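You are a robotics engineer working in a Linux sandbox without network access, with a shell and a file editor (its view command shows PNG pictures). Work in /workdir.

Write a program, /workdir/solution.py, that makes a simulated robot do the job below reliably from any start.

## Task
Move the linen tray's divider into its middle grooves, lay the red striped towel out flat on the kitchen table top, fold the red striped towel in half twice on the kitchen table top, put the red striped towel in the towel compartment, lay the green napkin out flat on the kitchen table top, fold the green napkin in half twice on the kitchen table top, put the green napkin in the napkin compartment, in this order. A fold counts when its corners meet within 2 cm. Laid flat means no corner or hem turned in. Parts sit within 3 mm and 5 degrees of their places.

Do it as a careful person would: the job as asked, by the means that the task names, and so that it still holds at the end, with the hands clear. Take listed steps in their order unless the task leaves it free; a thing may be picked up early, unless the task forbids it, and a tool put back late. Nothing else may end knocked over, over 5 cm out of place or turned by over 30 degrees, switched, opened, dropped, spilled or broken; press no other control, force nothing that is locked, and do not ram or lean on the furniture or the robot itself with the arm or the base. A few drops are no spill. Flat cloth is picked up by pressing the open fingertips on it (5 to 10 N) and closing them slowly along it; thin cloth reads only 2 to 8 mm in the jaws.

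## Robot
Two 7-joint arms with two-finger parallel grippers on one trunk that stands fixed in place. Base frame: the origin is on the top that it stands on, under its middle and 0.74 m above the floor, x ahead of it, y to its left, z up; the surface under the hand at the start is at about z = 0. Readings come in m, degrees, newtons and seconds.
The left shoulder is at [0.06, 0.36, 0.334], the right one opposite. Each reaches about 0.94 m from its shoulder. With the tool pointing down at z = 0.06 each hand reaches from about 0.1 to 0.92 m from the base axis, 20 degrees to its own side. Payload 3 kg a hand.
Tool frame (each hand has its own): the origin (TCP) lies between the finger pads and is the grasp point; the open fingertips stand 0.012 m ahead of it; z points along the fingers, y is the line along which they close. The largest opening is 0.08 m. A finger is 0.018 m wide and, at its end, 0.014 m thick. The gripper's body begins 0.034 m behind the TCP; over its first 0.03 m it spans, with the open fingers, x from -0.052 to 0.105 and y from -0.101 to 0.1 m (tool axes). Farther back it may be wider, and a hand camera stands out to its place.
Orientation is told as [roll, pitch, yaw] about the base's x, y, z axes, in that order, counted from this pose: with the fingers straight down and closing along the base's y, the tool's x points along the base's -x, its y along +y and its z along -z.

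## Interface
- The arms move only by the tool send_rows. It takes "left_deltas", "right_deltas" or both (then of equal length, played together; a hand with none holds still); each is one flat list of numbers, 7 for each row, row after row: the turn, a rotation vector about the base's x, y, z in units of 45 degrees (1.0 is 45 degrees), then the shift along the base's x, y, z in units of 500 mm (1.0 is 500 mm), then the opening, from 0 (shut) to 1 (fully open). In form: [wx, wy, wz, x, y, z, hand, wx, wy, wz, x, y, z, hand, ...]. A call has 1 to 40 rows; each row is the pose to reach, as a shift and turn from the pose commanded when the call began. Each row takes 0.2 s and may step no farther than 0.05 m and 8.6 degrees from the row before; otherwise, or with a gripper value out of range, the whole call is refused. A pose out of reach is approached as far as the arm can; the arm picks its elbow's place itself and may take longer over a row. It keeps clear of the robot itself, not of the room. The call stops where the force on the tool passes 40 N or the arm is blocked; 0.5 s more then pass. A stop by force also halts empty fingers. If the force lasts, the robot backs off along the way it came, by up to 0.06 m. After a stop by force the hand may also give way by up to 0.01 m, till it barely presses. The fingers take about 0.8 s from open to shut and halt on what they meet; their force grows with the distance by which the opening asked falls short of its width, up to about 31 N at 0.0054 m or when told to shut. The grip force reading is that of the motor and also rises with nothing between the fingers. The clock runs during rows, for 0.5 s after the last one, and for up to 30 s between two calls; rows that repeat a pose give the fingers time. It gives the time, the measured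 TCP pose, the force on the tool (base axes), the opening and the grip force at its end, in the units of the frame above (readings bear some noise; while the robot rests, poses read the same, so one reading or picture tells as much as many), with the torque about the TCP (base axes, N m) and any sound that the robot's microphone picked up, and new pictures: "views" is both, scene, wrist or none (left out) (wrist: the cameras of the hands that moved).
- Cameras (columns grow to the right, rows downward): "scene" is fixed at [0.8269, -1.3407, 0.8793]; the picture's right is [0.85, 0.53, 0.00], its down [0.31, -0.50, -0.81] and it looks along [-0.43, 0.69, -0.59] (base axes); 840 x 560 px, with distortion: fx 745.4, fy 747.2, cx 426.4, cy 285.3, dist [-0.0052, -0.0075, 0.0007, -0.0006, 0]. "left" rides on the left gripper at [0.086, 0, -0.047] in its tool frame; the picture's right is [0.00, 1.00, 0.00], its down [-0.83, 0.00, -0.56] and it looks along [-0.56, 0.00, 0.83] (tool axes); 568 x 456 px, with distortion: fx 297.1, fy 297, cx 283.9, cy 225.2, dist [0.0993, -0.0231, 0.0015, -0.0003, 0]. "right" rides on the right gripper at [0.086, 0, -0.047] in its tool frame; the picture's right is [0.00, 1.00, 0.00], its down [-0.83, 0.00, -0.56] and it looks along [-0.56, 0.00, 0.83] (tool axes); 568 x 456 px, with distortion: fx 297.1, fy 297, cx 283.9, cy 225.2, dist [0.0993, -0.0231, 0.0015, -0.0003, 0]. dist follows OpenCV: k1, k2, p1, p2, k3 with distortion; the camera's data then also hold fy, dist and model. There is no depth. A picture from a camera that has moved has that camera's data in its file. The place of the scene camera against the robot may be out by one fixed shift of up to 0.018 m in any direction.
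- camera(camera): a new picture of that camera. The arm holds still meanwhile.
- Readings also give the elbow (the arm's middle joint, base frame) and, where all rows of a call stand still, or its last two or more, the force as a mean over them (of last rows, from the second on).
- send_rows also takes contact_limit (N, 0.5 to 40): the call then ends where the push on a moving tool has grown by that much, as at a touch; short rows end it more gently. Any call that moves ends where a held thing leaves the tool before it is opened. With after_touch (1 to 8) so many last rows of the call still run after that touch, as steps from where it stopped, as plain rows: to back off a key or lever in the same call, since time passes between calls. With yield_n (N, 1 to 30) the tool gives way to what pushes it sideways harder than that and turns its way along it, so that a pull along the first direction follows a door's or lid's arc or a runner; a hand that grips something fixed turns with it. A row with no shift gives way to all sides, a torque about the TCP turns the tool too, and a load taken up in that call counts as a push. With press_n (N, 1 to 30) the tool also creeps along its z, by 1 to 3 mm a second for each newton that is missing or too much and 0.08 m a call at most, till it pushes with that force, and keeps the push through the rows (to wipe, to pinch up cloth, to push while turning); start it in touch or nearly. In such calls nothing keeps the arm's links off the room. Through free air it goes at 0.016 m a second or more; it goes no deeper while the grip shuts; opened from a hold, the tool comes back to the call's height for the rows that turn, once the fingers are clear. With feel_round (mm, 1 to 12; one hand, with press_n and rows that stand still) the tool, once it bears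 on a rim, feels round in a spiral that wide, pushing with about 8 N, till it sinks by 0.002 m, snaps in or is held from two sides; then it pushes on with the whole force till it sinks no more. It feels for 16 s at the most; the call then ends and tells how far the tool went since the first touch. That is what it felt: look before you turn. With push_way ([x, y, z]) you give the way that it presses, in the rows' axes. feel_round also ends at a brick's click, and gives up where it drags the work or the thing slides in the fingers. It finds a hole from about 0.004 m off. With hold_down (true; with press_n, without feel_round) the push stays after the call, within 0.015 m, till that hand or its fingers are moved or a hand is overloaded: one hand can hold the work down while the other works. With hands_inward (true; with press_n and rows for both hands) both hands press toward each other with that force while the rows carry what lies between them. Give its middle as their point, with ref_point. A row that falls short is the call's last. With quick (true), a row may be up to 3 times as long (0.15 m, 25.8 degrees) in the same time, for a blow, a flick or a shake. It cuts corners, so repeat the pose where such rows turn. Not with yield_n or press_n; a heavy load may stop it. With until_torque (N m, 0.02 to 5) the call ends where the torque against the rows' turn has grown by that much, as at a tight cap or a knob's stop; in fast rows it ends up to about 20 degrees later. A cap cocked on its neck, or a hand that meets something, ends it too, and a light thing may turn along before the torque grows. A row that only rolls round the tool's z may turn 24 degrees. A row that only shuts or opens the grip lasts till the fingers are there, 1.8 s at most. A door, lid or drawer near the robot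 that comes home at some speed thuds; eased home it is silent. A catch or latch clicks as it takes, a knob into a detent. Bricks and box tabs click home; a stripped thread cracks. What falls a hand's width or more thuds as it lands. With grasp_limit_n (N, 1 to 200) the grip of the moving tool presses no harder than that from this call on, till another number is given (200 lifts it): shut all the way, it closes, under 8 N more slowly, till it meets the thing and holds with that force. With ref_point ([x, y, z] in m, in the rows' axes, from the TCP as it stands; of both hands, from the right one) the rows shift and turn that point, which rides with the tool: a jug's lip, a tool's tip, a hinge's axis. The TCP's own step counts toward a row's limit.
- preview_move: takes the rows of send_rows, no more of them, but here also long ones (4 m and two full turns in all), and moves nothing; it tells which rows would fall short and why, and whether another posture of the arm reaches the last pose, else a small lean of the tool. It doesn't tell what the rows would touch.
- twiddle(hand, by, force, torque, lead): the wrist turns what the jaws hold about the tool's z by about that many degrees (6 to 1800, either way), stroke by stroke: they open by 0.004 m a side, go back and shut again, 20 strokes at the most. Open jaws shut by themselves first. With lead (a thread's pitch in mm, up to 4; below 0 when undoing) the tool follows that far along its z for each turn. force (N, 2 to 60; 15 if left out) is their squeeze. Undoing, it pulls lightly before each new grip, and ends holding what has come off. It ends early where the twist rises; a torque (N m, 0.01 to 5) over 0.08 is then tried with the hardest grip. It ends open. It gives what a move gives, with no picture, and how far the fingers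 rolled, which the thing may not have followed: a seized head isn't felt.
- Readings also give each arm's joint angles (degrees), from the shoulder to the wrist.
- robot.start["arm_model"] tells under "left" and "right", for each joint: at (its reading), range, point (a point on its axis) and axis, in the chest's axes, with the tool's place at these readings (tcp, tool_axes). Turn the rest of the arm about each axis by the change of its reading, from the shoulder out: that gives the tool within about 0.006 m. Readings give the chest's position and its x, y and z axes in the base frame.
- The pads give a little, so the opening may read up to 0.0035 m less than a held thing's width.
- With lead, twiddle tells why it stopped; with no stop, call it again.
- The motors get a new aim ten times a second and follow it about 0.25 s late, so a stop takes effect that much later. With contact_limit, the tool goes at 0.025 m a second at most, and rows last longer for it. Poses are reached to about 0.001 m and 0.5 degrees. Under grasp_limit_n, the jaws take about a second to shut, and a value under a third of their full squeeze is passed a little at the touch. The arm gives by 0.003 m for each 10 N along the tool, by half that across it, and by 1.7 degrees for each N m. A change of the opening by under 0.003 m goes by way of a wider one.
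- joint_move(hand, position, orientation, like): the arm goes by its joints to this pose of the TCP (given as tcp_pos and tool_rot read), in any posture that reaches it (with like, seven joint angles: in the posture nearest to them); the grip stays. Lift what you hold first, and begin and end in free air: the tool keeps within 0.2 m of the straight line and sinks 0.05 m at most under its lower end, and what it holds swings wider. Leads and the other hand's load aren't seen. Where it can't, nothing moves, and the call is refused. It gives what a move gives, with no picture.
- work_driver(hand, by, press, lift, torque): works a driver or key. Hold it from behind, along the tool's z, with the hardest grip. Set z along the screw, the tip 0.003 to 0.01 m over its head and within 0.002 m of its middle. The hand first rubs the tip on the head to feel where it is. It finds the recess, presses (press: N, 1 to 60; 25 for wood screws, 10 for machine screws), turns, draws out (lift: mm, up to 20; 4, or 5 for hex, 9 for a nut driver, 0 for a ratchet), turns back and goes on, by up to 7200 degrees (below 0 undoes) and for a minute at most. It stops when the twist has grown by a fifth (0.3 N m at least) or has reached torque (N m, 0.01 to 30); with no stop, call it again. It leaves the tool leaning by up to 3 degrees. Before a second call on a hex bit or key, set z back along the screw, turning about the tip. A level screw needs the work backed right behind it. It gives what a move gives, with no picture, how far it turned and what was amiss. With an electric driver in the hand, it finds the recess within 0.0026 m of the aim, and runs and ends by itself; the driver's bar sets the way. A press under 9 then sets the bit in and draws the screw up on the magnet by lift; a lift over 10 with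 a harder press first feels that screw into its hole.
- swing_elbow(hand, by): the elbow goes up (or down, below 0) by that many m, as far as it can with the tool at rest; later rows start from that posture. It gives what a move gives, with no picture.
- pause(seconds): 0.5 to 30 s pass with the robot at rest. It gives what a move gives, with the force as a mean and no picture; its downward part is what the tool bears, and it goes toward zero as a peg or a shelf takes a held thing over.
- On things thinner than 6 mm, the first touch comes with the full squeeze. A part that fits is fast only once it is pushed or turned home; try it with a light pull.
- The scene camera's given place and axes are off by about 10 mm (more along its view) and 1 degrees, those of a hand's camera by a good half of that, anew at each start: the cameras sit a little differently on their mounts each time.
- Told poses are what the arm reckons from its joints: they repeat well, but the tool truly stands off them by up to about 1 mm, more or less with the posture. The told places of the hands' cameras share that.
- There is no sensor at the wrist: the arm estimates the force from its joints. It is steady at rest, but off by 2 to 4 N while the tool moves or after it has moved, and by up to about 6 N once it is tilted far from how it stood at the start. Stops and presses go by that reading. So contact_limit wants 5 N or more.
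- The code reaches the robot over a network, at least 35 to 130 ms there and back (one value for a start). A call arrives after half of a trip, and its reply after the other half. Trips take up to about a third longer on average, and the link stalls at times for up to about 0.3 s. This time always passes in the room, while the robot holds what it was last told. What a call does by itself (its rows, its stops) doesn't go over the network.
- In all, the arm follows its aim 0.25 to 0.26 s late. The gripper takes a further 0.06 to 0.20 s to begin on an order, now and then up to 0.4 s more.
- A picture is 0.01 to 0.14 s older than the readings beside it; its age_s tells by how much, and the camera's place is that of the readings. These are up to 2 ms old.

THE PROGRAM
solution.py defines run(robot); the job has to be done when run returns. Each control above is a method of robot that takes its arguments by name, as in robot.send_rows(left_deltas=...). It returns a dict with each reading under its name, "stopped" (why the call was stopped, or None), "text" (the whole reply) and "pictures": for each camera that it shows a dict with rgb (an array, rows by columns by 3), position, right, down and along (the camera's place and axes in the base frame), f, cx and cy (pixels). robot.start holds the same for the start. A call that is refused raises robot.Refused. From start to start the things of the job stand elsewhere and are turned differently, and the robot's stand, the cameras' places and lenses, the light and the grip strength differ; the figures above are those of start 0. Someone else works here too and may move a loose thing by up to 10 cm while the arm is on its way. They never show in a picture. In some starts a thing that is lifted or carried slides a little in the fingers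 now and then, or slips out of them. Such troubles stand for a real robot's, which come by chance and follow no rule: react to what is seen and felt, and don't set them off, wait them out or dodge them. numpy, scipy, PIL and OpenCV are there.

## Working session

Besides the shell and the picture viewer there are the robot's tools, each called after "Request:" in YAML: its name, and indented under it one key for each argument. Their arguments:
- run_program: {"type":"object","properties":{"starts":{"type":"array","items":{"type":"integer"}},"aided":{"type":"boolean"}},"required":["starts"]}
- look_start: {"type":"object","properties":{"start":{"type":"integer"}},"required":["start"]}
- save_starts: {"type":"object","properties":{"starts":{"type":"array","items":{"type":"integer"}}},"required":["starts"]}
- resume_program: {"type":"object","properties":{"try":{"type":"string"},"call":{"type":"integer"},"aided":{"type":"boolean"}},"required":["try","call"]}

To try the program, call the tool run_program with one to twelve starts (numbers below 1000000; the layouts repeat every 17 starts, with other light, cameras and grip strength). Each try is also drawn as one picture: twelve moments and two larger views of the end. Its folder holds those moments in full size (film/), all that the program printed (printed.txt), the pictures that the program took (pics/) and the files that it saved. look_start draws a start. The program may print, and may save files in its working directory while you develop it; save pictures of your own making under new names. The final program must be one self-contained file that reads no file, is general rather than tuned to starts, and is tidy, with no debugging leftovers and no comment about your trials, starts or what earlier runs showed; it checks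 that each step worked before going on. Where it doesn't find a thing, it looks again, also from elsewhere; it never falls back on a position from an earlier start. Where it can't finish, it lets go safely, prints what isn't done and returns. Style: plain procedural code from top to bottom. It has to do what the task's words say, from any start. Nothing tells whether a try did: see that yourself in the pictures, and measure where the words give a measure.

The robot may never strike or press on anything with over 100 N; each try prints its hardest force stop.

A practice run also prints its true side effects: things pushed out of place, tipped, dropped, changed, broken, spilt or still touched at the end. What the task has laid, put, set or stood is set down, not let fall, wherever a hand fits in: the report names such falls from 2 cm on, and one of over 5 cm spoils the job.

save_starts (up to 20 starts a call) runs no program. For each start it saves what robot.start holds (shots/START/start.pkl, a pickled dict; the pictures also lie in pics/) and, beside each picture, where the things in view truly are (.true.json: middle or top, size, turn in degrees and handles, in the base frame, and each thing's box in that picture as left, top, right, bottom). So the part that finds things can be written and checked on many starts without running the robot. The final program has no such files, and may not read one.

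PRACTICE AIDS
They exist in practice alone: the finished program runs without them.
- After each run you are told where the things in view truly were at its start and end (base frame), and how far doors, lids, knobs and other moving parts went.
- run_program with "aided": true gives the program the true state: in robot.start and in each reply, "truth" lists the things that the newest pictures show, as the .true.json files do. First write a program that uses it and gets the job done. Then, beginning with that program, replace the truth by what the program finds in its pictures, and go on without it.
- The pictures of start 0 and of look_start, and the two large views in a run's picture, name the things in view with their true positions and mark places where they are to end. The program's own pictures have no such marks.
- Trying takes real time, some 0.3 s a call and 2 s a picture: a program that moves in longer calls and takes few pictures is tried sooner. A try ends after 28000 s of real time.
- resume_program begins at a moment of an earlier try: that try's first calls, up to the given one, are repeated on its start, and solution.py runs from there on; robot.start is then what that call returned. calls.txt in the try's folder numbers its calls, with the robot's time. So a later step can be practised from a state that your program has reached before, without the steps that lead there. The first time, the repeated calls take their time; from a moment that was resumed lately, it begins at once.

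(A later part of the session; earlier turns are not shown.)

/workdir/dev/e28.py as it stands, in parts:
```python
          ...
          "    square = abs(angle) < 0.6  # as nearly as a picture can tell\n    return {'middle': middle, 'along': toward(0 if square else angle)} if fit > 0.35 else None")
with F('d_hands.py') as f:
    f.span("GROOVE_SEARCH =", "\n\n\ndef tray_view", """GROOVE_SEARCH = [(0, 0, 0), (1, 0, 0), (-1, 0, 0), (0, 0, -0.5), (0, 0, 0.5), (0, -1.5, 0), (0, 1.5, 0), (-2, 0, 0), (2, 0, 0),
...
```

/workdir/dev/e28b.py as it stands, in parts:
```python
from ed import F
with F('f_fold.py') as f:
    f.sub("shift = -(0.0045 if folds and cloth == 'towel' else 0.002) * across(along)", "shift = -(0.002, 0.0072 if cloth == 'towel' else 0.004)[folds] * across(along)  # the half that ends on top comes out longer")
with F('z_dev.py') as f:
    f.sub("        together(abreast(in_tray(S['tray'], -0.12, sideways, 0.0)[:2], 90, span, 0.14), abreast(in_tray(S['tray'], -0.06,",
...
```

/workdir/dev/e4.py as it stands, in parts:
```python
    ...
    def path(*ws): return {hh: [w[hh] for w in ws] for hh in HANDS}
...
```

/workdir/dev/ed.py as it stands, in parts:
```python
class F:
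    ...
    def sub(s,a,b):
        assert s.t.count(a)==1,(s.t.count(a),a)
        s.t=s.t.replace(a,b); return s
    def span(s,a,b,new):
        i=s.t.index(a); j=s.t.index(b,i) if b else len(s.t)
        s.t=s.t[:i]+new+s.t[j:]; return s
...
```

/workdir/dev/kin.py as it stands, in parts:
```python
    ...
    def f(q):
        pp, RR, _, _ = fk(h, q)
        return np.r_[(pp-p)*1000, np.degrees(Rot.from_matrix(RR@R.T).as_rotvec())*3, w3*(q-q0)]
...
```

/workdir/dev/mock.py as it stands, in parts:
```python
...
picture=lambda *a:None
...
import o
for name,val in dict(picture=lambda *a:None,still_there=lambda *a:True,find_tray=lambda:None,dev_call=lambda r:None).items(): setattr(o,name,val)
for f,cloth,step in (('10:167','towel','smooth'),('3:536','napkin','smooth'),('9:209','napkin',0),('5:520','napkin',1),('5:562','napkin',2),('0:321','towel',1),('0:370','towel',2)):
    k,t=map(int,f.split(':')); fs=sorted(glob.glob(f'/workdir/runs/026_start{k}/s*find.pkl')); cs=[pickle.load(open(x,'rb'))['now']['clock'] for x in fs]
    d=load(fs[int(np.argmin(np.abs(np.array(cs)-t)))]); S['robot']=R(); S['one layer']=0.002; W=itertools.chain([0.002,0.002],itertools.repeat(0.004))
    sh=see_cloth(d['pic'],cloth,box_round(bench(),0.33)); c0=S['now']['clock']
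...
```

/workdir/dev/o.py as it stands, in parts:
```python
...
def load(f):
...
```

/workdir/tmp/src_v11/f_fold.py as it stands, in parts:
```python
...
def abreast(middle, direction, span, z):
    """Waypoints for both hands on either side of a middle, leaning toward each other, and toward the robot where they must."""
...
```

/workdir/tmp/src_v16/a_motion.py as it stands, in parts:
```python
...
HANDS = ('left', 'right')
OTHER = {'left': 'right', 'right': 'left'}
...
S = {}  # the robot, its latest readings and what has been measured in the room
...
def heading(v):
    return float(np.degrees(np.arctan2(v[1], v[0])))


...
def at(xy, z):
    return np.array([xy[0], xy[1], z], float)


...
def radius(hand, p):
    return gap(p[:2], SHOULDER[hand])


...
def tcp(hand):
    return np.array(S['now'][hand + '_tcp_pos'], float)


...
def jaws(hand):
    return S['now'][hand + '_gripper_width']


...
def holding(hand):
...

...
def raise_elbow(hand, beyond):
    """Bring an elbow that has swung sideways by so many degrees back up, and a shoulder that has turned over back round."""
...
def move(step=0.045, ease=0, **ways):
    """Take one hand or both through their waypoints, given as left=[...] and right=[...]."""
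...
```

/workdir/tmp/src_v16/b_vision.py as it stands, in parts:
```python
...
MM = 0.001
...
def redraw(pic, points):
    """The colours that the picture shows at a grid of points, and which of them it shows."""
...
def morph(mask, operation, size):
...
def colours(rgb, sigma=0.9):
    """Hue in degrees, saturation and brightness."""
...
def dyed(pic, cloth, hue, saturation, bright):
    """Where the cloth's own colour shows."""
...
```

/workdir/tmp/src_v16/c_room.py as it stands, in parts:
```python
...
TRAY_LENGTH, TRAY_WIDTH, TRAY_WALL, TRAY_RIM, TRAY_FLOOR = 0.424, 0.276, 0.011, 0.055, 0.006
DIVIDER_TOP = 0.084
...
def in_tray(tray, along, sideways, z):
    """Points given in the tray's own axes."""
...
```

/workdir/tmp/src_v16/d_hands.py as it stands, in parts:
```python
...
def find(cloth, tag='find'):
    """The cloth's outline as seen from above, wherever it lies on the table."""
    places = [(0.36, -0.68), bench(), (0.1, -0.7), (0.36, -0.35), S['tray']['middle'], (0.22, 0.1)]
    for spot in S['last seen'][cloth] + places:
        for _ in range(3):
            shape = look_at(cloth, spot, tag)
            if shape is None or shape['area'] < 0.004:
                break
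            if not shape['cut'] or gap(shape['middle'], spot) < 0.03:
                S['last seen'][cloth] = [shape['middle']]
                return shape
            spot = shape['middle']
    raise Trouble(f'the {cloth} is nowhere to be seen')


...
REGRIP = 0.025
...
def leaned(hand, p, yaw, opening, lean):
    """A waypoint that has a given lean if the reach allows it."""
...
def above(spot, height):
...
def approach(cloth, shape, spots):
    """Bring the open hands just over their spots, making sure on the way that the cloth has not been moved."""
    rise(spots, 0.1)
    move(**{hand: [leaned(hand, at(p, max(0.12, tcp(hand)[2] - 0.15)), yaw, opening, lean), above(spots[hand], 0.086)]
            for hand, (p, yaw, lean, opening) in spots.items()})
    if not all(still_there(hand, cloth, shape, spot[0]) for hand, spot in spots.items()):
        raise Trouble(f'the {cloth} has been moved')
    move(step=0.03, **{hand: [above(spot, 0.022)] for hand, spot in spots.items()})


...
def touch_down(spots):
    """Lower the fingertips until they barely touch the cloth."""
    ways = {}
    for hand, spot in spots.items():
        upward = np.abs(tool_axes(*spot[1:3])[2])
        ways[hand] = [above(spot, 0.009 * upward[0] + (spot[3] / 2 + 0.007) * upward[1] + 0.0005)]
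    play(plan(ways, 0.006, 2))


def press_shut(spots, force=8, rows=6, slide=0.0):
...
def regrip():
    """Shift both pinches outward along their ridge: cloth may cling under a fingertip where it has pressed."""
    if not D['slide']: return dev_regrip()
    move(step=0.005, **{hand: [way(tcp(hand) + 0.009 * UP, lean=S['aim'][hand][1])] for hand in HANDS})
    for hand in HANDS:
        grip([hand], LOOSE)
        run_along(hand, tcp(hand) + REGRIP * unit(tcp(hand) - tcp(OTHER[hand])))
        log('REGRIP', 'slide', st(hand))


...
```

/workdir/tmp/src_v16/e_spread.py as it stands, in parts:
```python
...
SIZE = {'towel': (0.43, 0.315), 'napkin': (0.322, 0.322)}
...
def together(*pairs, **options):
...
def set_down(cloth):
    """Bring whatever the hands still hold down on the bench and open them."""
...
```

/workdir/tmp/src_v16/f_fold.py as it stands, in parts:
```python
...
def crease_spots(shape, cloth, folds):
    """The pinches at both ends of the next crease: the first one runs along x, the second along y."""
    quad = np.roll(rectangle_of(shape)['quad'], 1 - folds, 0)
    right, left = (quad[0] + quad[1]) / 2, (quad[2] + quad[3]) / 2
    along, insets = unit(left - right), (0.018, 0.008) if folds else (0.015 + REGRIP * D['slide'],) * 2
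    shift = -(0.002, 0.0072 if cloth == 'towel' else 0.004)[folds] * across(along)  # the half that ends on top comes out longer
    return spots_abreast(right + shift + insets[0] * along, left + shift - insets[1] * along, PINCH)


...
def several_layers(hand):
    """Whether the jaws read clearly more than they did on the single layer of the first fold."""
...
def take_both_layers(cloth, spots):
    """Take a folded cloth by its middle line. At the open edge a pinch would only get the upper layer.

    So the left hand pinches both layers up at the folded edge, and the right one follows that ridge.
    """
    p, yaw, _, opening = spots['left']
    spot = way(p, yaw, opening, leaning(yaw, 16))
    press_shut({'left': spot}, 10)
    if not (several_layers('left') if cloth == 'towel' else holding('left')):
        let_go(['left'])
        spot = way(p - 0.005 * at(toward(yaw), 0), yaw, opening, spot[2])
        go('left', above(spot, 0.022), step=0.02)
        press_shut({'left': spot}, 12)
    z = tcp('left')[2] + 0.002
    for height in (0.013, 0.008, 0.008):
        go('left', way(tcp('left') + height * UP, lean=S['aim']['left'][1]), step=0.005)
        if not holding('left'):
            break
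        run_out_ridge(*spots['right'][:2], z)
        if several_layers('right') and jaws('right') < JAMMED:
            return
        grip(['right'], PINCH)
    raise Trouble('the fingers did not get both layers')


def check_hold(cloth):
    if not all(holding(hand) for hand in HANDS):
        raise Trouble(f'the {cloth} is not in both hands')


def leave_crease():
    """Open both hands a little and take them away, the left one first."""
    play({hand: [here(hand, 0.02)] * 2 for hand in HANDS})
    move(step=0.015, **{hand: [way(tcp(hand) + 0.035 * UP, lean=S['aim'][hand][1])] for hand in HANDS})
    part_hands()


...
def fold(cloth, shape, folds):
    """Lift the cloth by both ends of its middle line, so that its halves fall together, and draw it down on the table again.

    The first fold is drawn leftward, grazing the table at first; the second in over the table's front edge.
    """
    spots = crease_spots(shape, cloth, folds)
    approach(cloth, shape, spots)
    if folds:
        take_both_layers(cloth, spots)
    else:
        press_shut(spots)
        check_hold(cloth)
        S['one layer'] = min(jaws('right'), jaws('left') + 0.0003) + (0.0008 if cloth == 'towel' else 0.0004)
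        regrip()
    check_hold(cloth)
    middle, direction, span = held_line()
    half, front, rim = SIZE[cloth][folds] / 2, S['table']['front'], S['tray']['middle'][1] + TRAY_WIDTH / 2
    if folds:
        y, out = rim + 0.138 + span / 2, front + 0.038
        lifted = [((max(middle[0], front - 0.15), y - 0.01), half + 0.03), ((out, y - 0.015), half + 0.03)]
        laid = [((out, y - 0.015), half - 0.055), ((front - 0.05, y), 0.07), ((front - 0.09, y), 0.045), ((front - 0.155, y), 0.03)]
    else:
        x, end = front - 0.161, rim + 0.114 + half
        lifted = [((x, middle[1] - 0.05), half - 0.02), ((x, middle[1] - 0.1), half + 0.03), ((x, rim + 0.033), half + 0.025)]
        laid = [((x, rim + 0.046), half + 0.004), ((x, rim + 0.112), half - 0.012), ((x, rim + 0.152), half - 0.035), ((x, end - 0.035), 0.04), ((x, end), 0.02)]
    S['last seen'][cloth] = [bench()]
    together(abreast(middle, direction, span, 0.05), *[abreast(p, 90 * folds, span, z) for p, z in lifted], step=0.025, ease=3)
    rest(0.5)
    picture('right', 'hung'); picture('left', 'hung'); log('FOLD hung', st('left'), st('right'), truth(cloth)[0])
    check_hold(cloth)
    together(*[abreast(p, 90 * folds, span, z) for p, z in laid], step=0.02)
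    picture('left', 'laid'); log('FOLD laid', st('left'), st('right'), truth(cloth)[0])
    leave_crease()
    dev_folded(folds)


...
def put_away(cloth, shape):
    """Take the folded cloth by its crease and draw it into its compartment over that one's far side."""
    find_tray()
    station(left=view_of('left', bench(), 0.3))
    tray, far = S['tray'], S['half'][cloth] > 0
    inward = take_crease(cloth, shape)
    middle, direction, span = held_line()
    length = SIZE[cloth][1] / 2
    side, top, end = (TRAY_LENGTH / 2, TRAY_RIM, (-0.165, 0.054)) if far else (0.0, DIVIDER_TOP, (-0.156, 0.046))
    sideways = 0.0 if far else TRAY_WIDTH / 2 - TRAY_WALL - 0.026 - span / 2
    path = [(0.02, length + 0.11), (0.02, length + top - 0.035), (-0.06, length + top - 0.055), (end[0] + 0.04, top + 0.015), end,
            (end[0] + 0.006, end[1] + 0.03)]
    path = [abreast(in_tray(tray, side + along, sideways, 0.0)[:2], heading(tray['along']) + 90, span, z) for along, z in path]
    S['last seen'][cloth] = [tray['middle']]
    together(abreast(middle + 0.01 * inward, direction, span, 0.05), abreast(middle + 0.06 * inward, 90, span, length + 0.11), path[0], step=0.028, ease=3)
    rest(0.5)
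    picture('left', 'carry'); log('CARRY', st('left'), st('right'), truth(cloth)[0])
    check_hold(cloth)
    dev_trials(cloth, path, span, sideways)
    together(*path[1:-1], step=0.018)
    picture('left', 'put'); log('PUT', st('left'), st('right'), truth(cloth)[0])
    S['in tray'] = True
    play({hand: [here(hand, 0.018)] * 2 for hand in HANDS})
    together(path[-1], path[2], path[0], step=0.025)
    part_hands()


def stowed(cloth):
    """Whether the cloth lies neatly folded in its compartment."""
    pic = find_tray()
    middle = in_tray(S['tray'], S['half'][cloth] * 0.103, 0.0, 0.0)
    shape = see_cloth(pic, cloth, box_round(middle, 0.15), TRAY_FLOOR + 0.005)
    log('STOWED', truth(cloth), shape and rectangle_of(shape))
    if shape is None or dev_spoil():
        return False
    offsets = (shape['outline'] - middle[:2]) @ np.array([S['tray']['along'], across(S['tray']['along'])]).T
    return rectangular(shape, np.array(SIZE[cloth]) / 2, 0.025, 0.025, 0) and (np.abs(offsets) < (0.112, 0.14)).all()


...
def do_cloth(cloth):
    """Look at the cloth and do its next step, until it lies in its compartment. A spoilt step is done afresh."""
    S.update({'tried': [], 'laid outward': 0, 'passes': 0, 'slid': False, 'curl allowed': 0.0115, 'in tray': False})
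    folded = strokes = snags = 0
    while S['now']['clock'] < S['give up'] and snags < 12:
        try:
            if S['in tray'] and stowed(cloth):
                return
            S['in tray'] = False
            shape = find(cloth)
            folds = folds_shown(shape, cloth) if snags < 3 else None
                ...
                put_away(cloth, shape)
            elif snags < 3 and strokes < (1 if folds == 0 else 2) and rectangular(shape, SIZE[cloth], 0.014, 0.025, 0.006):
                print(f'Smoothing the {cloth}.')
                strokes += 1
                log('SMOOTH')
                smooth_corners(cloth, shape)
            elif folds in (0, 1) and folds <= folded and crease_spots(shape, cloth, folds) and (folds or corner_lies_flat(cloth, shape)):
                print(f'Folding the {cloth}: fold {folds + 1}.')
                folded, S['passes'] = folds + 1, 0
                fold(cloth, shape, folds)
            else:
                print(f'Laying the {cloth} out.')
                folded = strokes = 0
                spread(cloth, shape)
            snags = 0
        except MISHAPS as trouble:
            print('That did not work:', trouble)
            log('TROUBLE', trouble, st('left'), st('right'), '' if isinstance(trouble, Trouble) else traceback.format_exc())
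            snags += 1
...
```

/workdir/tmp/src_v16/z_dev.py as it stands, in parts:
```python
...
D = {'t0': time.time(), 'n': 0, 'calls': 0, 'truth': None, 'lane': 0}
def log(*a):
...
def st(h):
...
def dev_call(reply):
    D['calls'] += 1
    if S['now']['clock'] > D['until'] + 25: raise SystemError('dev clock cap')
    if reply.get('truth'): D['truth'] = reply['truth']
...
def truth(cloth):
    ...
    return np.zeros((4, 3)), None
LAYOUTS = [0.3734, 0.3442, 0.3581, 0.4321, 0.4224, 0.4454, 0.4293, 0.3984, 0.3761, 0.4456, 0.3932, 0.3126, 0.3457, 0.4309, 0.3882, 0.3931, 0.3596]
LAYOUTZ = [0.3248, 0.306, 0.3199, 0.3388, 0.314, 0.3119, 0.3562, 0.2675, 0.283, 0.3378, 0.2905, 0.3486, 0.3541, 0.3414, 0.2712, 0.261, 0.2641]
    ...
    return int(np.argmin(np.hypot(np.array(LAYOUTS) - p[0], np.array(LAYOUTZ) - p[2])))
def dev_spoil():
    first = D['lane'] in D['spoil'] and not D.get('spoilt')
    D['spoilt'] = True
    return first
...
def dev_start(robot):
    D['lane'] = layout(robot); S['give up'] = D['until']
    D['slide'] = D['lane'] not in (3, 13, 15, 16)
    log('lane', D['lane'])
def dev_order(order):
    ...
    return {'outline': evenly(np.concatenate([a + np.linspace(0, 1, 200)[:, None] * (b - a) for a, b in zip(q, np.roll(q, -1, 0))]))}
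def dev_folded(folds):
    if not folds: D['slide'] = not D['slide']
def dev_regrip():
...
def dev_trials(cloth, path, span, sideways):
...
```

```bash
cd /workdir/dev; cat > e29.py <<'EOF'
from ed import F
with F('f_fold.py') as f:
    f.sub("(0.015 + REGRIP * D['slide'],) * 2", "(0.015 + REGRIP,) * 2")
    f.sub("""    if not (several_layers('left') if cloth == 'towel' else holding('left')):
""", """    if not (several_layers('left') if cloth == 'towel' else jaws('left') > S['one layer'] - 0.0002):
""")
    f.sub('''def leave_crease():''', '''def bulge(hand, cloth):
    """How thick the hanging cloth is just under the fingertips, seen end-on. A thick place would become a pleat."""
    pic = picture(hand, 'hung')
    origin, turn = pic['tool']
    y, z = np.meshgrid(np.arange(-0.03, 0.03, MM / 2), np.arange(0.002, 0.022, MM / 2))
    rgb, _ = redraw(pic, origin + np.stack([np.full_like(y, 0.012), y, z], -1) @ turn.T)
    return np.percentile(morph(dyed(pic, cloth, *colours(rgb)), cv2.MORPH_OPEN, 1).sum(1), 80) * MM / 2


def leave_crease():''')
    f.sub('''    The first fold is drawn leftward, grazing the table at first; the second in over the table's front edge.
''', '''    The first fold is drawn leftward, grazing the table at first; the second in over the table's front edge.
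    Returns whether the cloth hung cleanly.
''')
    f.sub("x, end = front - 0.161, rim", "x, end = front - SIZE[cloth][1] / 2 - 0.007, rim")
    f.sub("""    picture('right', 'hung'); picture('left', 'hung'); log('FOLD hung', st('left'), st('right'), truth(cloth)[0])
    check_hold(cloth)
""", """    check_hold(cloth)
    thickest = 0 if folds else max(bulge(hand, cloth) for hand in HANDS)
    log('FOLD hung', thickest, st('left'), st('right'), truth(cloth)[0])
""")
    f.sub("""    dev_folded(folds)
""", """    S['bulge allowed'] += 0.001
    return thickest < S['bulge allowed']
""")
    f.span("    length = SIZE[cloth][1] / 2\n", "    S['last seen'][cloth] = [tray['middle']]", """    length = SIZE[cloth][1] / 2
    side, top, end = (TRAY_LENGTH / 2, TRAY_RIM, (-0.165, 0.054)) if far else (0.0, DIVIDER_TOP, (-0.156, 0.046))
    sideways = 0.0 if far else TRAY_WIDTH / 2 - TRAY_WALL - 0.026 - span / 2

    def over(along, z, askew=0):
        p = in_tray(tray, side + along + span / 2 * np.sin(np.radians(askew)), sideways + 0.008 * (askew > 0), 0.0)
        return abreast(p[:2], heading(tray['along']) + 90 - askew, span, z)

    high, inside = over(0.02, length + 0.11), over(-0.06, length + top - 0.055)
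    if far:
        draw = [inside, over(-0.125, top + 0.015)]
    else:  # drawn askew, the cloth comes off the tall divider corner by corner and does not flip over
        draw = [over(-0.063, length + 0.026, 18), over(-0.116, 0.103, 18), over(-0.15, 0.068, 18)]
""")
    f.sub("span, length + 0.11), path[0], step=0.028", "span, length + 0.11), high, step=0.028")
    f.sub("""    dev_trials(cloth, path, span, sideways)
    together(*path[1:-1], step=0.018)
""", """    together(over(0.02, length + top - 0.035), *draw, over(*end), step=0.018)
""")
    f.sub("together(path[-1], path[2], path[0], step=0.025)", "together(over(end[0] + 0.006, end[1] + 0.03), inside, high, step=0.025)")
    f.sub("0.025, 0.025, 0) and", "0.025, 0.03, 0) and")
    f.sub("'curl allowed': 0.0115, 'in tray'", "'curl allowed': 0.0115, 'bulge allowed': 0.0065, 'in tray'")
    f.sub("""                folded, S['passes'] = folds + 1, 0
                fold(cloth, shape, folds)
""", """                folded, S['passes'] = folds, 0
                folded = folds + 1 if fold(cloth, shape, folds) else 0
""")
    f.sub('''    for _ in range(3):
        try:
            return set_down(cloth)''', '''    for _ in range(3):
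        try:
            for hand in HANDS:
                raise_elbow(hand, 35)
            return set_down(cloth)''')
with F('d_hands.py') as f:
    f.sub("""    if not D['slide']: return dev_regrip()
""", "")
    f.sub("""    move(**{hand: [leaned(hand, at(p, max(0.12, tcp(hand)[2] - 0.15)), yaw, opening, lean), above(spots[hand], 0.086)]
            for hand, (p, yaw, lean, opening) in spots.items()})
""", """    ways = {}
    for hand, (p, yaw, lean, opening) in spots.items():
        under_shoulder = radius(OTHER[hand], p) < 0.3
        first = p + [0.05, 0, 0.09] if under_shoulder else at(p, max(0.12, tcp(hand)[2] - 0.15))
        ways[hand] = [leaned(hand, first, yaw, opening, lean), above(spots[hand], 0.086)]
    move(**ways)
""")
with F('z_dev.py') as f:
    f.span("def dev_folded(folds):", None, "")
    f.sub("    D['slide'] = D['lane'] not in (3, 13, 15, 16)\n", "")
EOF
PYTHONPATH=. python3 e29.py; cd ..; ./build.sh; cd dev; python3 mock.py; cat k5.py | head -40
```

```text
1882 solution.py
10:167 smooth calls 8.0
3:536 smooth calls 8.0
exec(open('k3.py').read().split("nop=lambda")[0])
S.update({'now':{},'aim':{},'last seen':{},'half':{'towel':1,'napkin':-1}})
for n in VARIANTS:
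    print(n)
    for p in dev_ways(n,0.126,TRAY_WIDTH/2-TRAY_WALL-0.026-0.063): show(p)
for cloth in SIZE:
  for sl in (0,1):
    D['slide']=sl; L,W=SIZE[cloth]; y=middle_line(cloth); sh=dev_rect(0.6-W,0.6,y-L/2,y+L/2); show(crease_spots(sh,cloth,0))
  v=viewpoint(at(rectangle_of(sh)['quad'][3] + [0.02, -0.01], 0.44), 0, 18); print(v, reaches('left',v[0],v[2]), kin.ik('left',v[0],tool_axes(v[1],v[2])))Traceback (most recent call last):
  File "/workdir/dev/mock.py", line 31, in <module>
    else: fold(cloth,sh,step)
          ~~~~^^^^^^^^^^^^^^^
  File "/workdir/src/f_fold.py", line 171, in fold
    thickest = 0 if folds else max(bulge(hand, cloth) for hand in HANDS)
                               ~~~^^^^^^^^^^^^^^^^^^^^^^^^^^^^^^^^^^^^^^
  File "/workdir/src/f_fold.py", line 171, in <genexpr>
    thickest = 0 if folds else max(bulge(hand, cloth) for hand in HANDS)
                                   ~~~~~^^^^^^^^^^^^^
  File "/workdir/src/f_fold.py", line 124, in bulge
    origin, turn = pic['tool']
                   ~~~^^^^^^^^
TypeError: 'NoneType' object is not subscriptable
```

```bash
cd /workdir/dev; cat > e29b.py <<'EOF'
from ed import F
with F('f_fold.py') as f:
    f.sub("""                folded, S['passes'] = folds, 0
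                folded = folds + 1 if fold(cloth, shape, folds) else 0
""", """                folded, S['passes'] = folds + 1, 0
                if not fold(cloth, shape, folds):
                    folded = 0
""")
EOF
PYTHONPATH=. python3 e29b.py; cd ..; ./build.sh; cd dev; sed -i 's/dict(picture=lambda \*a:None,/dict(picture=lambda *a:None,bulge=lambda *a:0,/' mock.py; python3 mock.py; cat k3.py; cat o.py
```

```text
1883 solution.py
10:167 smooth calls 8.0
3:536 smooth calls 8.0
# offline check of fold / put_away waypoints: reach, headroom, arm gap
import o,kin,numpy as np,sys
from o import *
G=o.__dict__
def show(ws):
    out=[];qs={}
    for h,w in ws.items():
        yaw=w[1] if w[1] is not None else S['aim'][h][0]
        q,e=kin.ik(h,w[0],tool_axes(yaw,w[2])); qs[h]=q
        out.append(f"{h[0]}{np.round(w[0]*1000).astype(int).tolist()} {'' if reaches(h,w[0],w[2]) else 'REACH '}{'' if e<2 else 'ERR '}ln{np.round(np.degrees(w[2])).astype(int).tolist()} hr{headroom(w[0],yaw,w[2])*1000:.0f} q4 {q[3]:.0f} q7 {q[6]:.0f}")
        S['now'][h+'_tcp_pos']=w[0]; S['aim'][h]=(yaw,w[2],0)
    a=kin.gap(qs['left'],qs['right']); print('  ',*out,f"gap {a[0]*1000:.0f}{a[1][0]}{a[2][0]}")
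nop=lambda *a,**k:None
G.update(approach=lambda c,s,sp:show(sp),press_shut=nop,take_both_layers=nop,check_hold=nop,rest=nop,picture=nop,leave_crease=nop,st=nop,find_tray=nop,station=nop,play=nop,part_hands=nop,jaws=lambda h:0.004,
  together=lambda *ps,**k:[show(p) for p in ps])
S.update({'now':{},'aim':{},'last seen':{},'half':{'towel':1,'napkin':-1}})
for cloth in SIZE:
    L,W=SIZE[cloth]; y=middle_line(cloth); print(cloth,'f1')
    fold(cloth,dev_rect(0.603-W,0.603,y-L/2,y+L/2),0); print('f2')
    fold(cloth,dev_rect(0.593-W,0.593,0.155,0.155+L/2),1); print('put')
    put_away(cloth,dev_rect(0.585-W/2,0.585,0.153,0.153+L/2))
import kin, sys, pickle, glob, os, numpy as np, cv2
for _f in sorted(glob.glob('/workdir/src/[a-z]_*.py')): exec(compile(open(_f).read(), _f, 'exec'))
D['quiet'] = True
S.update(table=dict(front=0.608, left=0.536, right=-0.90), tray=dict(middle=np.array([0.353, -0.097]), along=np.array([1.0, 0]), length=0.424, width=0.276), wood={}, mount={})
def load(f):
    d = pickle.load(open(f, 'rb')); d['hand'] = h = f.split('/')[-1].split('_')[1]; s = f.split('/')[-2].split('start')[-1]
    d['pic']['rgb'] = np.ascontiguousarray(cv2.imdecode(d['png'], 1)[:, :, ::-1])
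    if 'S' in d: S.update(d['S']); S['now'] = d['now']
    elif h != 'scene':
        raw = d['pic']; S['now'] = d['now'] = d['last']
        def conv(raw, L): return {'rgb': raw['rgb'], 'hand': h, 'opening': L[h + '_gripper_width'], 'tool': (np.array(L[h + '_tcp_pos']), kin.rot(*L[h + '_tool_rot'])), 'position': raw['position'], 'axes': np.array([raw['right'], raw['down'], raw['along']]), 'lens': np.array([[raw['f'], 0, raw['cx']], [0, raw['fy'], raw['cy']], [0, 0, 1]]), 'dist': raw['dist']}
        d['pic'] = remount(conv(raw, d['now']), np.load(f'/workdir/tmp/fix_{s}_{h}.npy'))
        c = pickle.load(open(sorted(glob.glob(os.path.dirname(f) + f'/s*_{h}_cal.pkl'))[0], 'rb')); c['pic']['rgb'] = np.ascontiguousarray(cv2.imdecode(c['png'], 1)[:, :, ::-1])
        learn_wood(conv(c['pic'], c['last']), (0.25, 0.55, 0.1, 0.45) if h == 'left' else (0.3, 0.55, -0.55, -0.3))
    D['truth'] = d['truth']
    return d
def sheet(ims, cols, labels=None, W=None, out='/workdir/tmp/m.jpg'):
    ims = [np.ascontiguousarray(np.clip(i, 0, 255).astype(np.uint8)) for i in ims]
    if W: ims = [cv2.resize(i, (W, int(i.shape[0] * W / i.shape[1])), interpolation=cv2.INTER_AREA if W < i.shape[1] else cv2.INTER_CUBIC) for i in ims]
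    for i, l in zip(ims, labels or []): cv2.putText(i, l, (4, 14), 0, 0.45, (0, 255, 255), 1)
    H = max(i.shape[0] for i in ims); Wd = max(i.shape[1] for i in ims)
    ims = [np.pad(i, ((0, H - i.shape[0] + 2), (0, Wd - i.shape[1] + 2), (0, 0))) for i in ims]
    while len(ims) % cols: ims.append(ims[0] * 0)
    cv2.imwrite(out, np.vstack([np.hstack(ims[r:r + cols]) for r in range(0, len(ims), cols)])[:, :, ::-1], [cv2.IMWRITE_JPEG_QUALITY, 90])
def lab(f): return f.split('/')[-2].split('start')[-1] + ' ' + f.split('/')[-1][1:-4]
def px(p, box): return (int(round((p[1] - box[2]) / MM)), int(round((p[0] - box[0]) / MM)))
def drawn(d, box, seg=True):
    rgb = np.ascontiguousarray(redraw(d['pic'], grid(box, 0.002))[0].astype(np.uint8))
    for cloth in ('towel', 'napkin'):
        sh = see_cloth(d['pic'], cloth, box) if seg else None
        if sh:
            cv2.polylines(rgb, [np.array([px(p, box) for p in sh['outline']])], True, (0, 255, 255), 1)
            for c in sh['corners']:
                cv2.circle(rgb, px(c['at'], box), 7, (255, 255, 0), 1); cv2.putText(rgb, f"{c['flaw']:.1f}", tuple(np.add(px(c['at'], box), (7, -5)).tolist()), 0, 0.55, (255, 255, 0), 1)
        for p in truth(cloth)[0]: cv2.circle(rgb, px(p, box), 3, (0, 80, 255) if p[2] < 0.02 else (255, 0, 255), -1)
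    return rgb
BOXES = {'B': (0.17, 0.65, 0.0, 0.6), 'A': (0.0, 0.65, -0.93, -0.4), 'T': (0.1, 0.6, -0.28, 0.1)}
if __name__ == '__main__':
    mode, cols, Wd = sys.argv[1], int(sys.argv[2]), int(sys.argv[3]); fs = sys.argv[4:]
    sheet([load(f)['pic']['rgb'] if mode == 'raw' else drawn(load(f), BOXES[mode.upper()], mode.isupper()) for f in fs], cols, [lab(f) for f in fs], Wd)Traceback (most recent call last):
  File "/workdir/dev/mock.py", line 31, in <module>
    else: fold(cloth,sh,step)
          ~~~~^^^^^^^^^^^^^^^
  File "/workdir/src/f_fold.py", line 176, in fold
    S['bulge allowed'] += 0.001
    ~^^^^^^^^^^^^^^^^^
KeyError: 'bulge allowed'
```

```bash
cd /workdir/dev; sed -i "s/S\['one layer'\]=0.002;/S['one layer']=0.002; S['bulge allowed']=0.007;/" mock.py; python3 mock.py; sed -i "s/G.update(approach/G.update(bulge=lambda *a:0,regrip=nop,approach/; s/'half':{/'bulge allowed':0.007,'half':{/" k3.py; python3 k3.py
```

```text
10:167 smooth calls 8.0
3:536 smooth calls 8.0
9:209 0 calls 17.0
5:520 1 calls 30.0
5:562 2 calls 24.0
0:321 1 calls 30.0
0:370 2 calls 24.0
towel f1
   r[328, 294, 14] ln[0, -8] hr33 q4 88 q7 75 l[563, 294, 14] ln[0, 8] hr33 q4 128 q7 -174 gap 81fl
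   r[328, 294, 50] ln[0, -8] hr69 q4 90 q7 74 l[563, 294, 50] ln[0, 8] hr69 q4 129 q7 -174 gap 73fl
   r[326, 244, 195] ln[0, -8] hr214 q4 104 q7 73 l[561, 244, 195] ln[0, 8] hr214 q4 127 q7 -169 gap 30fl
   r[326, 194, 245] ln[0, -8] hr264 q4 113 q7 72 l[561, 194, 245] ln[0, 8] hr264 q4 122 q7 -164 gap 23fl
   r[326, 74, 240] ln[0, -8] hr190 q4 136 q7 67 l[561, 74, 240] ln[0, 8] hr219 q4 113 q7 -154 gap 53fl
   r[326, 87, 219] ln[0, -8] hr169 q4 134 q7 69 l[561, 87, 219] ln[0, 8] hr198 q4 115 q7 -155 gap 54fl
   r[326, 153, 203] ln[0, -8] hr222 q4 123 q7 72 l[561, 153, 203] ln[0, 8] hr222 q4 122 q7 -161 gap 43fl
   r[326, 193, 180] ln[0, -8] hr199 q4 115 q7 73 l[561, 193, 180] ln[0, 8] hr199 q4 125 q7 -164 gap 43fl
   r[326, 335, 40] ln[0, -8] hr59 q4 77 q7 75 l[561, 335, 40] ln[0, 8] hr59 q4 130 q7 -178 gap 71bw
   r[326, 370, 20] ln[4, -1] hr46 q4 63 q7 70 l[561, 370, 20] ln[0, 8] hr39 q4 129 q7 -181 gap 51fl
f2
   r[443, 173, 14] ln[8, 0] hr33 q4 105 q7 -41 l[443, 362, 14] ln[-8, 0] hr33 q4 155 q7 -102 gap 97cc
   r[443, 173, 50] ln[8, 0] hr69 q4 107 q7 -41 l[443, 362, 50] ln[-8, 0] hr69 q4 157 q7 -113 gap 80wl
   r[458, 169, 188] ln[8, 0] hr206 q4 106 q7 -42 l[458, 358, 188] ln[-8, 0] hr206 q4 155 q7 -102 gap 97cc
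   r[646, 164, 188] ln[8, 0] hr206 q4 64 q7 -52 l[646, 353, 188] ln[-8, 0] hr206 q4 119 q7 -98 gap 97cc
   r[646, 164, 103] ln[8, 0] hr121 q4 65 q7 -52 l[646, 353, 103] ln[-8, 0] hr121 q4 119 q7 -99 gap 96ww
   r[558, 179, 70] ln[8, 0] hr89 q4 85 q7 -48 l[558, 368, 70] ln[-8, 0] hr89 q4 137 q7 -105 gap 93wl
   r[518, 179, 45] ln[8, 0] hr64 q4 93 q7 -46 l[518, 368, 45] ln[-8, 0] hr64 q4 143 q7 -107 gap 90wl
   r[453, 179, 30] ln[8, 0] hr49 q4 103 q7 -41 l[453, 368, 30] ln[-8, 0] hr49 q4 154 q7 -108 gap 89wl
put
   r[435, 174, 14] ln[9, 0] hr31 q4 107 q7 -41 l[435, 355, 14] ln[-9, 0] hr31 q4 157 q7 -101 gap 90ccTraceback (most recent call last):
  File "/workdir/dev/k3.py", line 21, in <module>
    put_away(cloth,dev_rect(0.585-W/2,0.585,0.153,0.153+L/2))
    ~~~~~~~~^^^^^^^^^^^^^^^^^^^^^^^^^^^^^^^^^^^^^^^^^^^^^^^^^
  File "/workdir/src/f_fold.py", line 210, in put_away
    inward = take_crease(cloth, shape)
  File "/workdir/src/f_fold.py", line 202, in take_crease
    raise Trouble('a pinch missed')
o.Trouble: a pinch missed
```

```bash
cd /workdir/dev; sed -i "s/jaws=lambda h:0.004,/jaws=lambda h:0.004,several_layers=lambda h:True,holding=lambda h:True,/" k3.py; python3 k3.py | sed -n '/^put/,/^napkin/p;' | cut -c1-150; cd ..; python3 - <<'EOF'
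import re,glob,numpy as np,collections
R=collections.defaultdict(list)
for d in sorted(glob.glob('runs/028_start*')):
    for l in open(d+'/log.txt'):
        m=re.search(r'TRIAL (\w+) (\[\[.*\]\])',l)
        if m:
            c=np.array(eval(m.group(2))); g=max(np.linalg.norm(a-b) for a in c for b in c); R[m.group(1)].append((d[-2:],int(g*1000)))
for k,v in R.items(): print(k,v)
EOF
```

```text
put
   r[435, 174, 14] ln[9, 0] hr31 q4 107 q7 -41 l[435, 355, 14] ln[-9, 0] hr31 q4 157 q7 -101 gap 90cc
   r[445, 174, 50] ln[9, 0] hr67 q4 107 q7 -42 l[445, 355, 50] ln[-9, 0] hr67 q4 156 q7 -114 gap 77wl
   r[495, 174, 268] ln[9, 0] hr285 q4 97 q7 -44 l[495, 355, 268] ln[-9, 0] hr285 q4 145 q7 -99 gap 90cc
   r[585, -187, 268] ln[9, 0] hr246 q4 124 q7 -81 l[585, -7, 268] ln[-9, 0] hr246 q4 107 q7 -62 gap 90cc
   r[585, -187, 178] ln[9, 0] hr156 q4 128 q7 -84 l[585, -7, 178] ln[-9, 0] hr156 q4 111 q7 -63 gap 90cc
   r[505, -187, 158] ln[9, 0] hr107 q4 143 q7 -84 l[505, -7, 158] ln[-9, 0] hr107 q4 126 q7 -61 gap 90cc
   r[440, -187, 70] ln[9, 0] hr20 q4 153 q7 -89 l[440, -7, 70] ln[-9, 0] hr20 q4 135 q7 -58 gap 90cc
   r[400, -187, 54] ln[9, 0] hr4 q4 159 q7 -84 l[400, -7, 54] ln[-9, 0] hr4 q4 140 q7 -54 gap 90cc
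   r[406, -187, 84] ln[9, 0] hr34 q4 159 q7 -93 l[406, -7, 84] ln[-9, 0] hr34 q4 140 q7 -56 gap 90cc
   r[505, -187, 158] ln[9, 0] hr107 q4 143 q7 -84 l[505, -7, 158] ln[-9, 0] hr107 q4 126 q7 -61 gap 90cc
   r[585, -187, 268] ln[9, 0] hr246 q4 124 q7 -81 l[585, -7, 268] ln[-9, 0] hr246 q4 107 q7 -62 gap 90cc
napkin f1
put
   r[431, 174, 14] ln[14, 0] hr22 q4 110 q7 -44 l[431, 301, 14] ln[-14, 0] hr22 q4 157 q7 -93 gap 48cc
   r[441, 174, 50] ln[14, 0] hr58 q4 110 q7 -46 l[441, 301, 50] ln[-14, 0] hr58 q4 155 q7 -123 gap 48cc
   r[491, 174, 271] ln[14, 0] hr279 q4 101 q7 -47 l[491, 301, 271] ln[-14, 0] hr279 q4 145 q7 -97 gap 48cc
   r[373, -123, 271] ln[14, 0] hr195 q4 157 q7 -65 l[373, 4, 271] ln[-14, 0] hr220 q4 145 q7 -54 gap 48cc
   r[373, -123, 210] ln[14, 0] hr134 q4 161 q7 -70 l[373, 4, 210] ln[-14, 0] hr159 q4 148 q7 -59 gap 48cc
   r[290, -112, 187] ln[0, 6] hr124 q4 163 q7 -31 l[329, 9, 187] ln[-17, -13] hr127 q4 161 q7 -56 gap 33cc
   r[237, -112, 103] ln[-2, 8] hr37 q4 169 q7 -29 l[276, 9, 103] ln[-18, -11] hr52 q4 165 q7 -50 gap 32cc
   r[203, -112, 68] ln[-2, 8] hr2 q4 171 q7 -32 l[242, 9, 68] ln[-19, -10] hr19 q4 165 q7 -46 gap 33cc
   r[197, -123, 46] ln[-4, 8] hr-22 q4 171 q7 -50 l[197, 4, 46] ln[-20, -8] hr16 q4 166 q7 -21 gap 38cc
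   r[203, -123, 76] ln[-6, 9] hr4 q4 171 q7 -43 l[203, 4, 76] ln[-19, -8] hr37 q4 168 q7 -22 gap 36cc
   r[293, -123, 190] ln[-2, 7] hr125 q4 162 q7 -49 l[293, 4, 190] ln[-18, -12] hr143 q4 164 q7 -34 gap 38cc
   r[373, -123, 271] ln[14, 0] hr195 q4 157 q7 -65 l[373, 4, 271] ln[-14, 0] hr220 q4 145 q7 -54 gap 48cc
yaw12 [('19', 10), ('19', 11), ('19', 14), ('21', 15), ('21', 10), ('21', 12), ('22', 11), ('25', 12), ('25', 15), ('25', 14), ('28', 14), ('28', 17), ('28', 12), ('31', 18), ('31', 24), ('32', 14), ('33', 38), ('33', 22)]
yaw24 [('19', 10), ('19', 8), ('19', 8), ('21', 13), ('21', 14), ('21', 13), ('22', 11), ('25', 7), ('25', 9), ('25', 13), ('28', 12), ('28', 18), ('28', 11), ('31', 12), ('31', 18), ('31', 21), ('32', 9), ('33', 34), ('33', 17)]
low [('19', 77), ('19', 79), ('19', 79), ('21', 94), ('21', 95), ('21', 95), ('22', 90), ('25', 95), ('25', 91), ('25', 91), ('28', 11), ('28', 27), ('28', 22), ('31', 92), ('31', 86), ('31', 68), ('32', 92), ('33', 69), ('33', 76)]
graze [('19', 19), ('19', 11), ('19', 10), ('21', 18), ('21', 36), ('21', 30), ('22', 18), ('25', 14), ('25', 13), ('25', 16), ('28', 20), ('28', 19), ('28', 16), ('31', 12), ('31', 24), ('31', 33), ('32', 26), ('33', 19), ('33', 28)]
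high [('19', 10), ('19', 9), ('19', 11), ('21', 19), ('21', 14), ('21', 16), ('22', 13), ('25', 15), ('25', 14), ('25', 17), ('28', 19), ('28', 16), ('31', 16), ('31', 17), ('31', 19), ('32', 12), ('33', 19), ('33', 22), ('33', 20)]
now [('19', 10), ('19', 12), ('19', 12), ('21', 12), ('21', 15), ('21', 18), ('22', 11), ('22', 13), ('25', 22), ('25', 23), ('25', 19), ('28', 21), ('28', 15), ('31', 18), ('31', 22), ('31', 30), ('33', 24), ('33', 23), ('33', 21)]
```

Request:
save_starts:
  starts: [34,35,36,37,38,39,40,41,44,46,48,50]

```text
shots/34: start.pkl, pics/000_scene.true.json, pics/000_right.true.json, pics/000_left.true.json
shots/35: start.pkl, pics/000_scene.true.json, pics/000_right.true.json, pics/000_left.true.json
shots/36: start.pkl, pics/000_scene.true.json, pics/000_right.true.json, pics/000_left.true.json
shots/37: start.pkl, pics/000_scene.true.json, pics/000_right.true.json, pics/000_left.true.json
shots/38: start.pkl, pics/000_scene.true.json, pics/000_right.true.json, pics/000_left.true.json
shots/39: start.pkl, pics/000_scene.true.json, pics/000_right.true.json, pics/000_left.true.json
shots/40: start.pkl, pics/000_scene.true.json, pics/000_right.true.json, pics/000_left.true.json
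shots/41: start.pkl, pics/000_scene.true.json, pics/000_right.true.json, pics/000_left.true.json
shots/44: start.pkl, pics/000_scene.true.json, pics/000_right.true.json, pics/000_left.true.json
shots/46: start.pkl, pics/000_scene.true.json, pics/000_right.true.json, pics/000_left.true.json
shots/48: start.pkl, pics/000_scene.true.json, pics/000_right.true.json, pics/000_left.true.json
shots/50: start.pkl, pics/000_scene.true.json, pics/000_right.true.json, pics/000_left.true.json
```

```bash
cd /workdir; python3 - <<'EOF'
import pickle
for k in [34, 35, 36, 37, 38, 39, 40, 41, 44, 46, 48, 50]:
    s=pickle.load(open(f'shots/{k}/start.pkl','rb')); print(k,s['right_tcp_pos'],s['left_tcp_pos'])
EOF
cat shots/34/pics/000_scene.true.json | head -c 2500
```

```text
34 [0.3863, -0.5563, 0.2788] [0.5957, -0.0802, 0.3295]
35 [0.3412, -0.477, 0.2891] [0.5964, -0.0997, 0.301]
36 [0.379, -0.5544, 0.2749] [0.5757, -0.019, 0.3129]
37 [0.3852, -0.5122, 0.3495] [0.5509, -0.0086, 0.2874]
38 [0.3956, -0.4589, 0.2554] [0.602, -0.0654, 0.2641]
39 [0.3553, -0.4827, 0.2841] [0.5525, -0.0882, 0.3425]
40 [0.3318, -0.5017, 0.297] [0.6304, -0.0729, 0.2612]
41 [0.4604, -0.5006, 0.2547] [0.5562, -0.0192, 0.2906]
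44 [0.3877, -0.5718, 0.2884] [0.5568, -0.0601, 0.3381]
46 [0.3302, -0.4198, 0.3259] [0.5967, -0.0692, 0.2558]
48 [0.4174, -0.5109, 0.2481] [0.5618, -0.0973, 0.3378]
50 [0.3765, -0.5855, 0.2736] [0.5604, -0.0559, 0.335]
{"time_s": 0.0, "things": [{"name": "tray divider", "centre": [0.243, -0.097, 0.045], "size": [0.264, 0.006, 0.078], "yaw": 90.0, "tilt": 0, "foot_top_z": [0.006, 0.084], "box": [416, 271, 516, 406]}, {"name": "red striped towel", "centre": [0.242, -0.696, 0.016], "corners": [[0.217, -0.559, 0.005], [0.106, -0.653, 0.002], [0.153, -0.764, 0.001], [0.337, -0.789, 0.005]], "top_z": 0.055, "own_corners": [[0.243, -0.768, 0.003], [0.321, -0.677, 0.001], [0.282, -0.594, 0.01], [0.106, -0.653, 0.002]], "lies_open": 0.27, "box": [268, 154, 388, 208]}, {"name": "towel compartment", "top": [0.457, -0.097, 0.006], "size": [0.254, 0.196], "yaw": 90.0}, {"name": "green napkin", "centre": [0.517, -0.743, 0.021], "corners": [[0.532, -0.615, 0.001], [0.476, -0.867, 0.014], [0.542, -0.896, 0.018], [0.542, -0.628, 0.001]], "top_z": 0.06, "own_corners": [[0.494, -0.744, 0.001], [0.532, -0.615, 0.001], [0.465, -0.693, 0.001], [0.52, -0.891, 0.002]], "lies_open": 0.24, "box": [160, 172, 228, 238]}, {"name": "napkin compartment", "top": [0.249, -0.097, 0.006], "size": [0.254, 0.196], "yaw": 90.0}, {"name": "linen tray", "centre": [0.353, -0.097, 0.028], "size": [0.276, 0.424, 0.055], "yaw": 90.0, "tilt": 0, "foot_top_z": [0.0, 0.055], "box": [213, 264, 577, 540]}]}
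```

```bash
cd /workdir/dev; cat > e29c.py <<'EOF'
from ed import F
with F('z_dev.py') as f:
    f.span("LAYOUTS = [", "def dev_spoil():", """LAYOUTS = {34: 0.3863, 35: 0.3412, 36: 0.379, 37: 0.3852, 38: 0.3956, 39: 0.3553, 40: 0.3318, 41: 0.4604, 44: 0.3877, 46: 0.3302, 48: 0.4174, 50: 0.3765}
D.update(cloth='towel', until=850, towel_first=(34, 36, 39, 44, 48), spoil=())
def layout(robot):
    return min(LAYOUTS, key=lambda k: abs(LAYOUTS[k] - robot.start['right_tcp_pos'][0]))
""")
    f.sub("if S['now']['clock'] > D['until'] + 25: raise", "if S['now']['clock'] > D['until'] + 25 or time.time() - D['t0'] > 73 * 60: raise")
EOF
PYTHONPATH=. python3 e29c.py; cd ..; ./build.sh; cat src/z_dev.py | tail -25; cp -r src tmp/src_v17
```

```text
1881 solution.py
    for t in D['truth'] or []:
        if cloth in t['name'] and 'own_corners' in t: return np.array(t['own_corners']), t['lies_open']
    return np.zeros((4, 3)), None
LAYOUTS = {34: 0.3863, 35: 0.3412, 36: 0.379, 37: 0.3852, 38: 0.3956, 39: 0.3553, 40: 0.3318, 41: 0.4604, 44: 0.3877, 46: 0.3302, 48: 0.4174, 50: 0.3765}
D.update(cloth='towel', until=850, towel_first=(34, 36, 39, 44, 48), spoil=())
def layout(robot):
    return min(LAYOUTS, key=lambda k: abs(LAYOUTS[k] - robot.start['right_tcp_pos'][0]))
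def dev_spoil():
    first = D['lane'] in D['spoil'] and not D.get('spoilt')
    D['spoilt'] = True
    return first
job = run
def run(robot):
    try: job(robot)
    except SystemError: pass
def dev_start(robot):
    D['lane'] = layout(robot); S['give up'] = D['until']
    log('lane', D['lane'])
def dev_order(order):
    for cloth in order if D['lane'] in D['towel_first'] else order[::-1]:
        D['cloth'] = cloth; log('CLOTH', cloth)
        yield cloth
def dev_rect(x0, x1, y0, y1):
    q = np.array([(x0, y0), (x1, y0), (x1, y1), (x0, y1)])
    return {'outline': evenly(np.concatenate([a + np.linspace(0, 1, 200)[:, None] * (b - a) for a, b in zip(q, np.roll(q, -1, 0))]))}
```

```bash
cd /workdir/dev; python3 o.py B 6 300 $(ls ../runs/028_start26/s*find.pkl | tail -n +2 | head -8) $(ls ../runs/028_start28/s*find.pkl | tail -n +2 | head -7) $(ls ../runs/028_start32/s*find.pkl | tail -n +2 | head -9); grep -h -E 'HEM|TAUT|SLID|SMOOTH|STATE' ../runs/028_start26/log.txt | cut -c1-75 | head -40
```

```text
[89s 46.5 c28] STATE None 0 0 0.18
[461s 112.8 c56] TAUT 0.3659 3.6009 L [0.478, 0.468, 0.301] [0, 0, -89] F[0
[664s 146.6 c73] TAUT 0.2364 0.9988 L [0.448, 0.455, 0.373] [0, -8, -89] F[
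[673s 148.0 c74] TAUT 0.2413 4.3996 L [0.448, 0.463, 0.372] [0, -8, -89] F[
[737s 164.5 c82] STATE None 0 0 0.71
[737s 164.5 c82] HEM 2.9136 True
[849s 195.1 c94] TAUT 0.2529 1.9978 L [0.448, 0.459, 0.372] [0, -7, -90] F[
[910s 211.5 c102] STATE None 0 1 0.87
[910s 211.5 c102] HEM 2.3747 True
[1004s 242.0 c115] TAUT 0.2523 2.4972 L [0.448, 0.455, 0.372] [0, -7, -90] 
[1068s 263.3 c123] STATE None 0 2 0.82
[1068s 263.3 c123] HEM 4.3412 True
[1190s 298.0 c137] TAUT 0.2103 3.6001 L [0.449, 0.432, 0.371] [0, -8, -90] 
[1244s 313.1 c144] STATE None 0 3 0.87
[1244s 313.1 c144] HEM 1.9706 True
[1337s 341.6 c157] TAUT 0.2479 2.9993 L [0.448, 0.451, 0.372] [0, -8, -90] 
[1394s 357.5 c165] STATE None 0 4 0.8
[1394s 357.5 c165] HEM 4.6367 False
[1524s 393.6 c178] TAUT 0.2583 2.9033 L [0.449, 0.46, 0.372] [0, -8, -89] F
[1582s 413.1 c186] STATE None 0 5 0.82
[1582s 413.1 c186] HEM 3.7061 True
[1692s 440.9 c198] TAUT 0.2667 2.1998 L [0.449, 0.463, 0.371] [0, -7, -90] 
[1760s 455.2 c205] STATE None 0 6 0.88
[2866s 682.5 c316] TAUT 0.3132 3.8997 L [0.479, 0.416, 0.3] [0, 0, -89] F[0
[2957s 707.7 c329] STATE None 0 0 0.47
[2957s 707.7 c329] HEM 3.0919 False
[3032s 730.2 c340] TAUT 0.2649 2.1977 L [0.45, 0.468, 0.372] [0, -7, -90] F
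```

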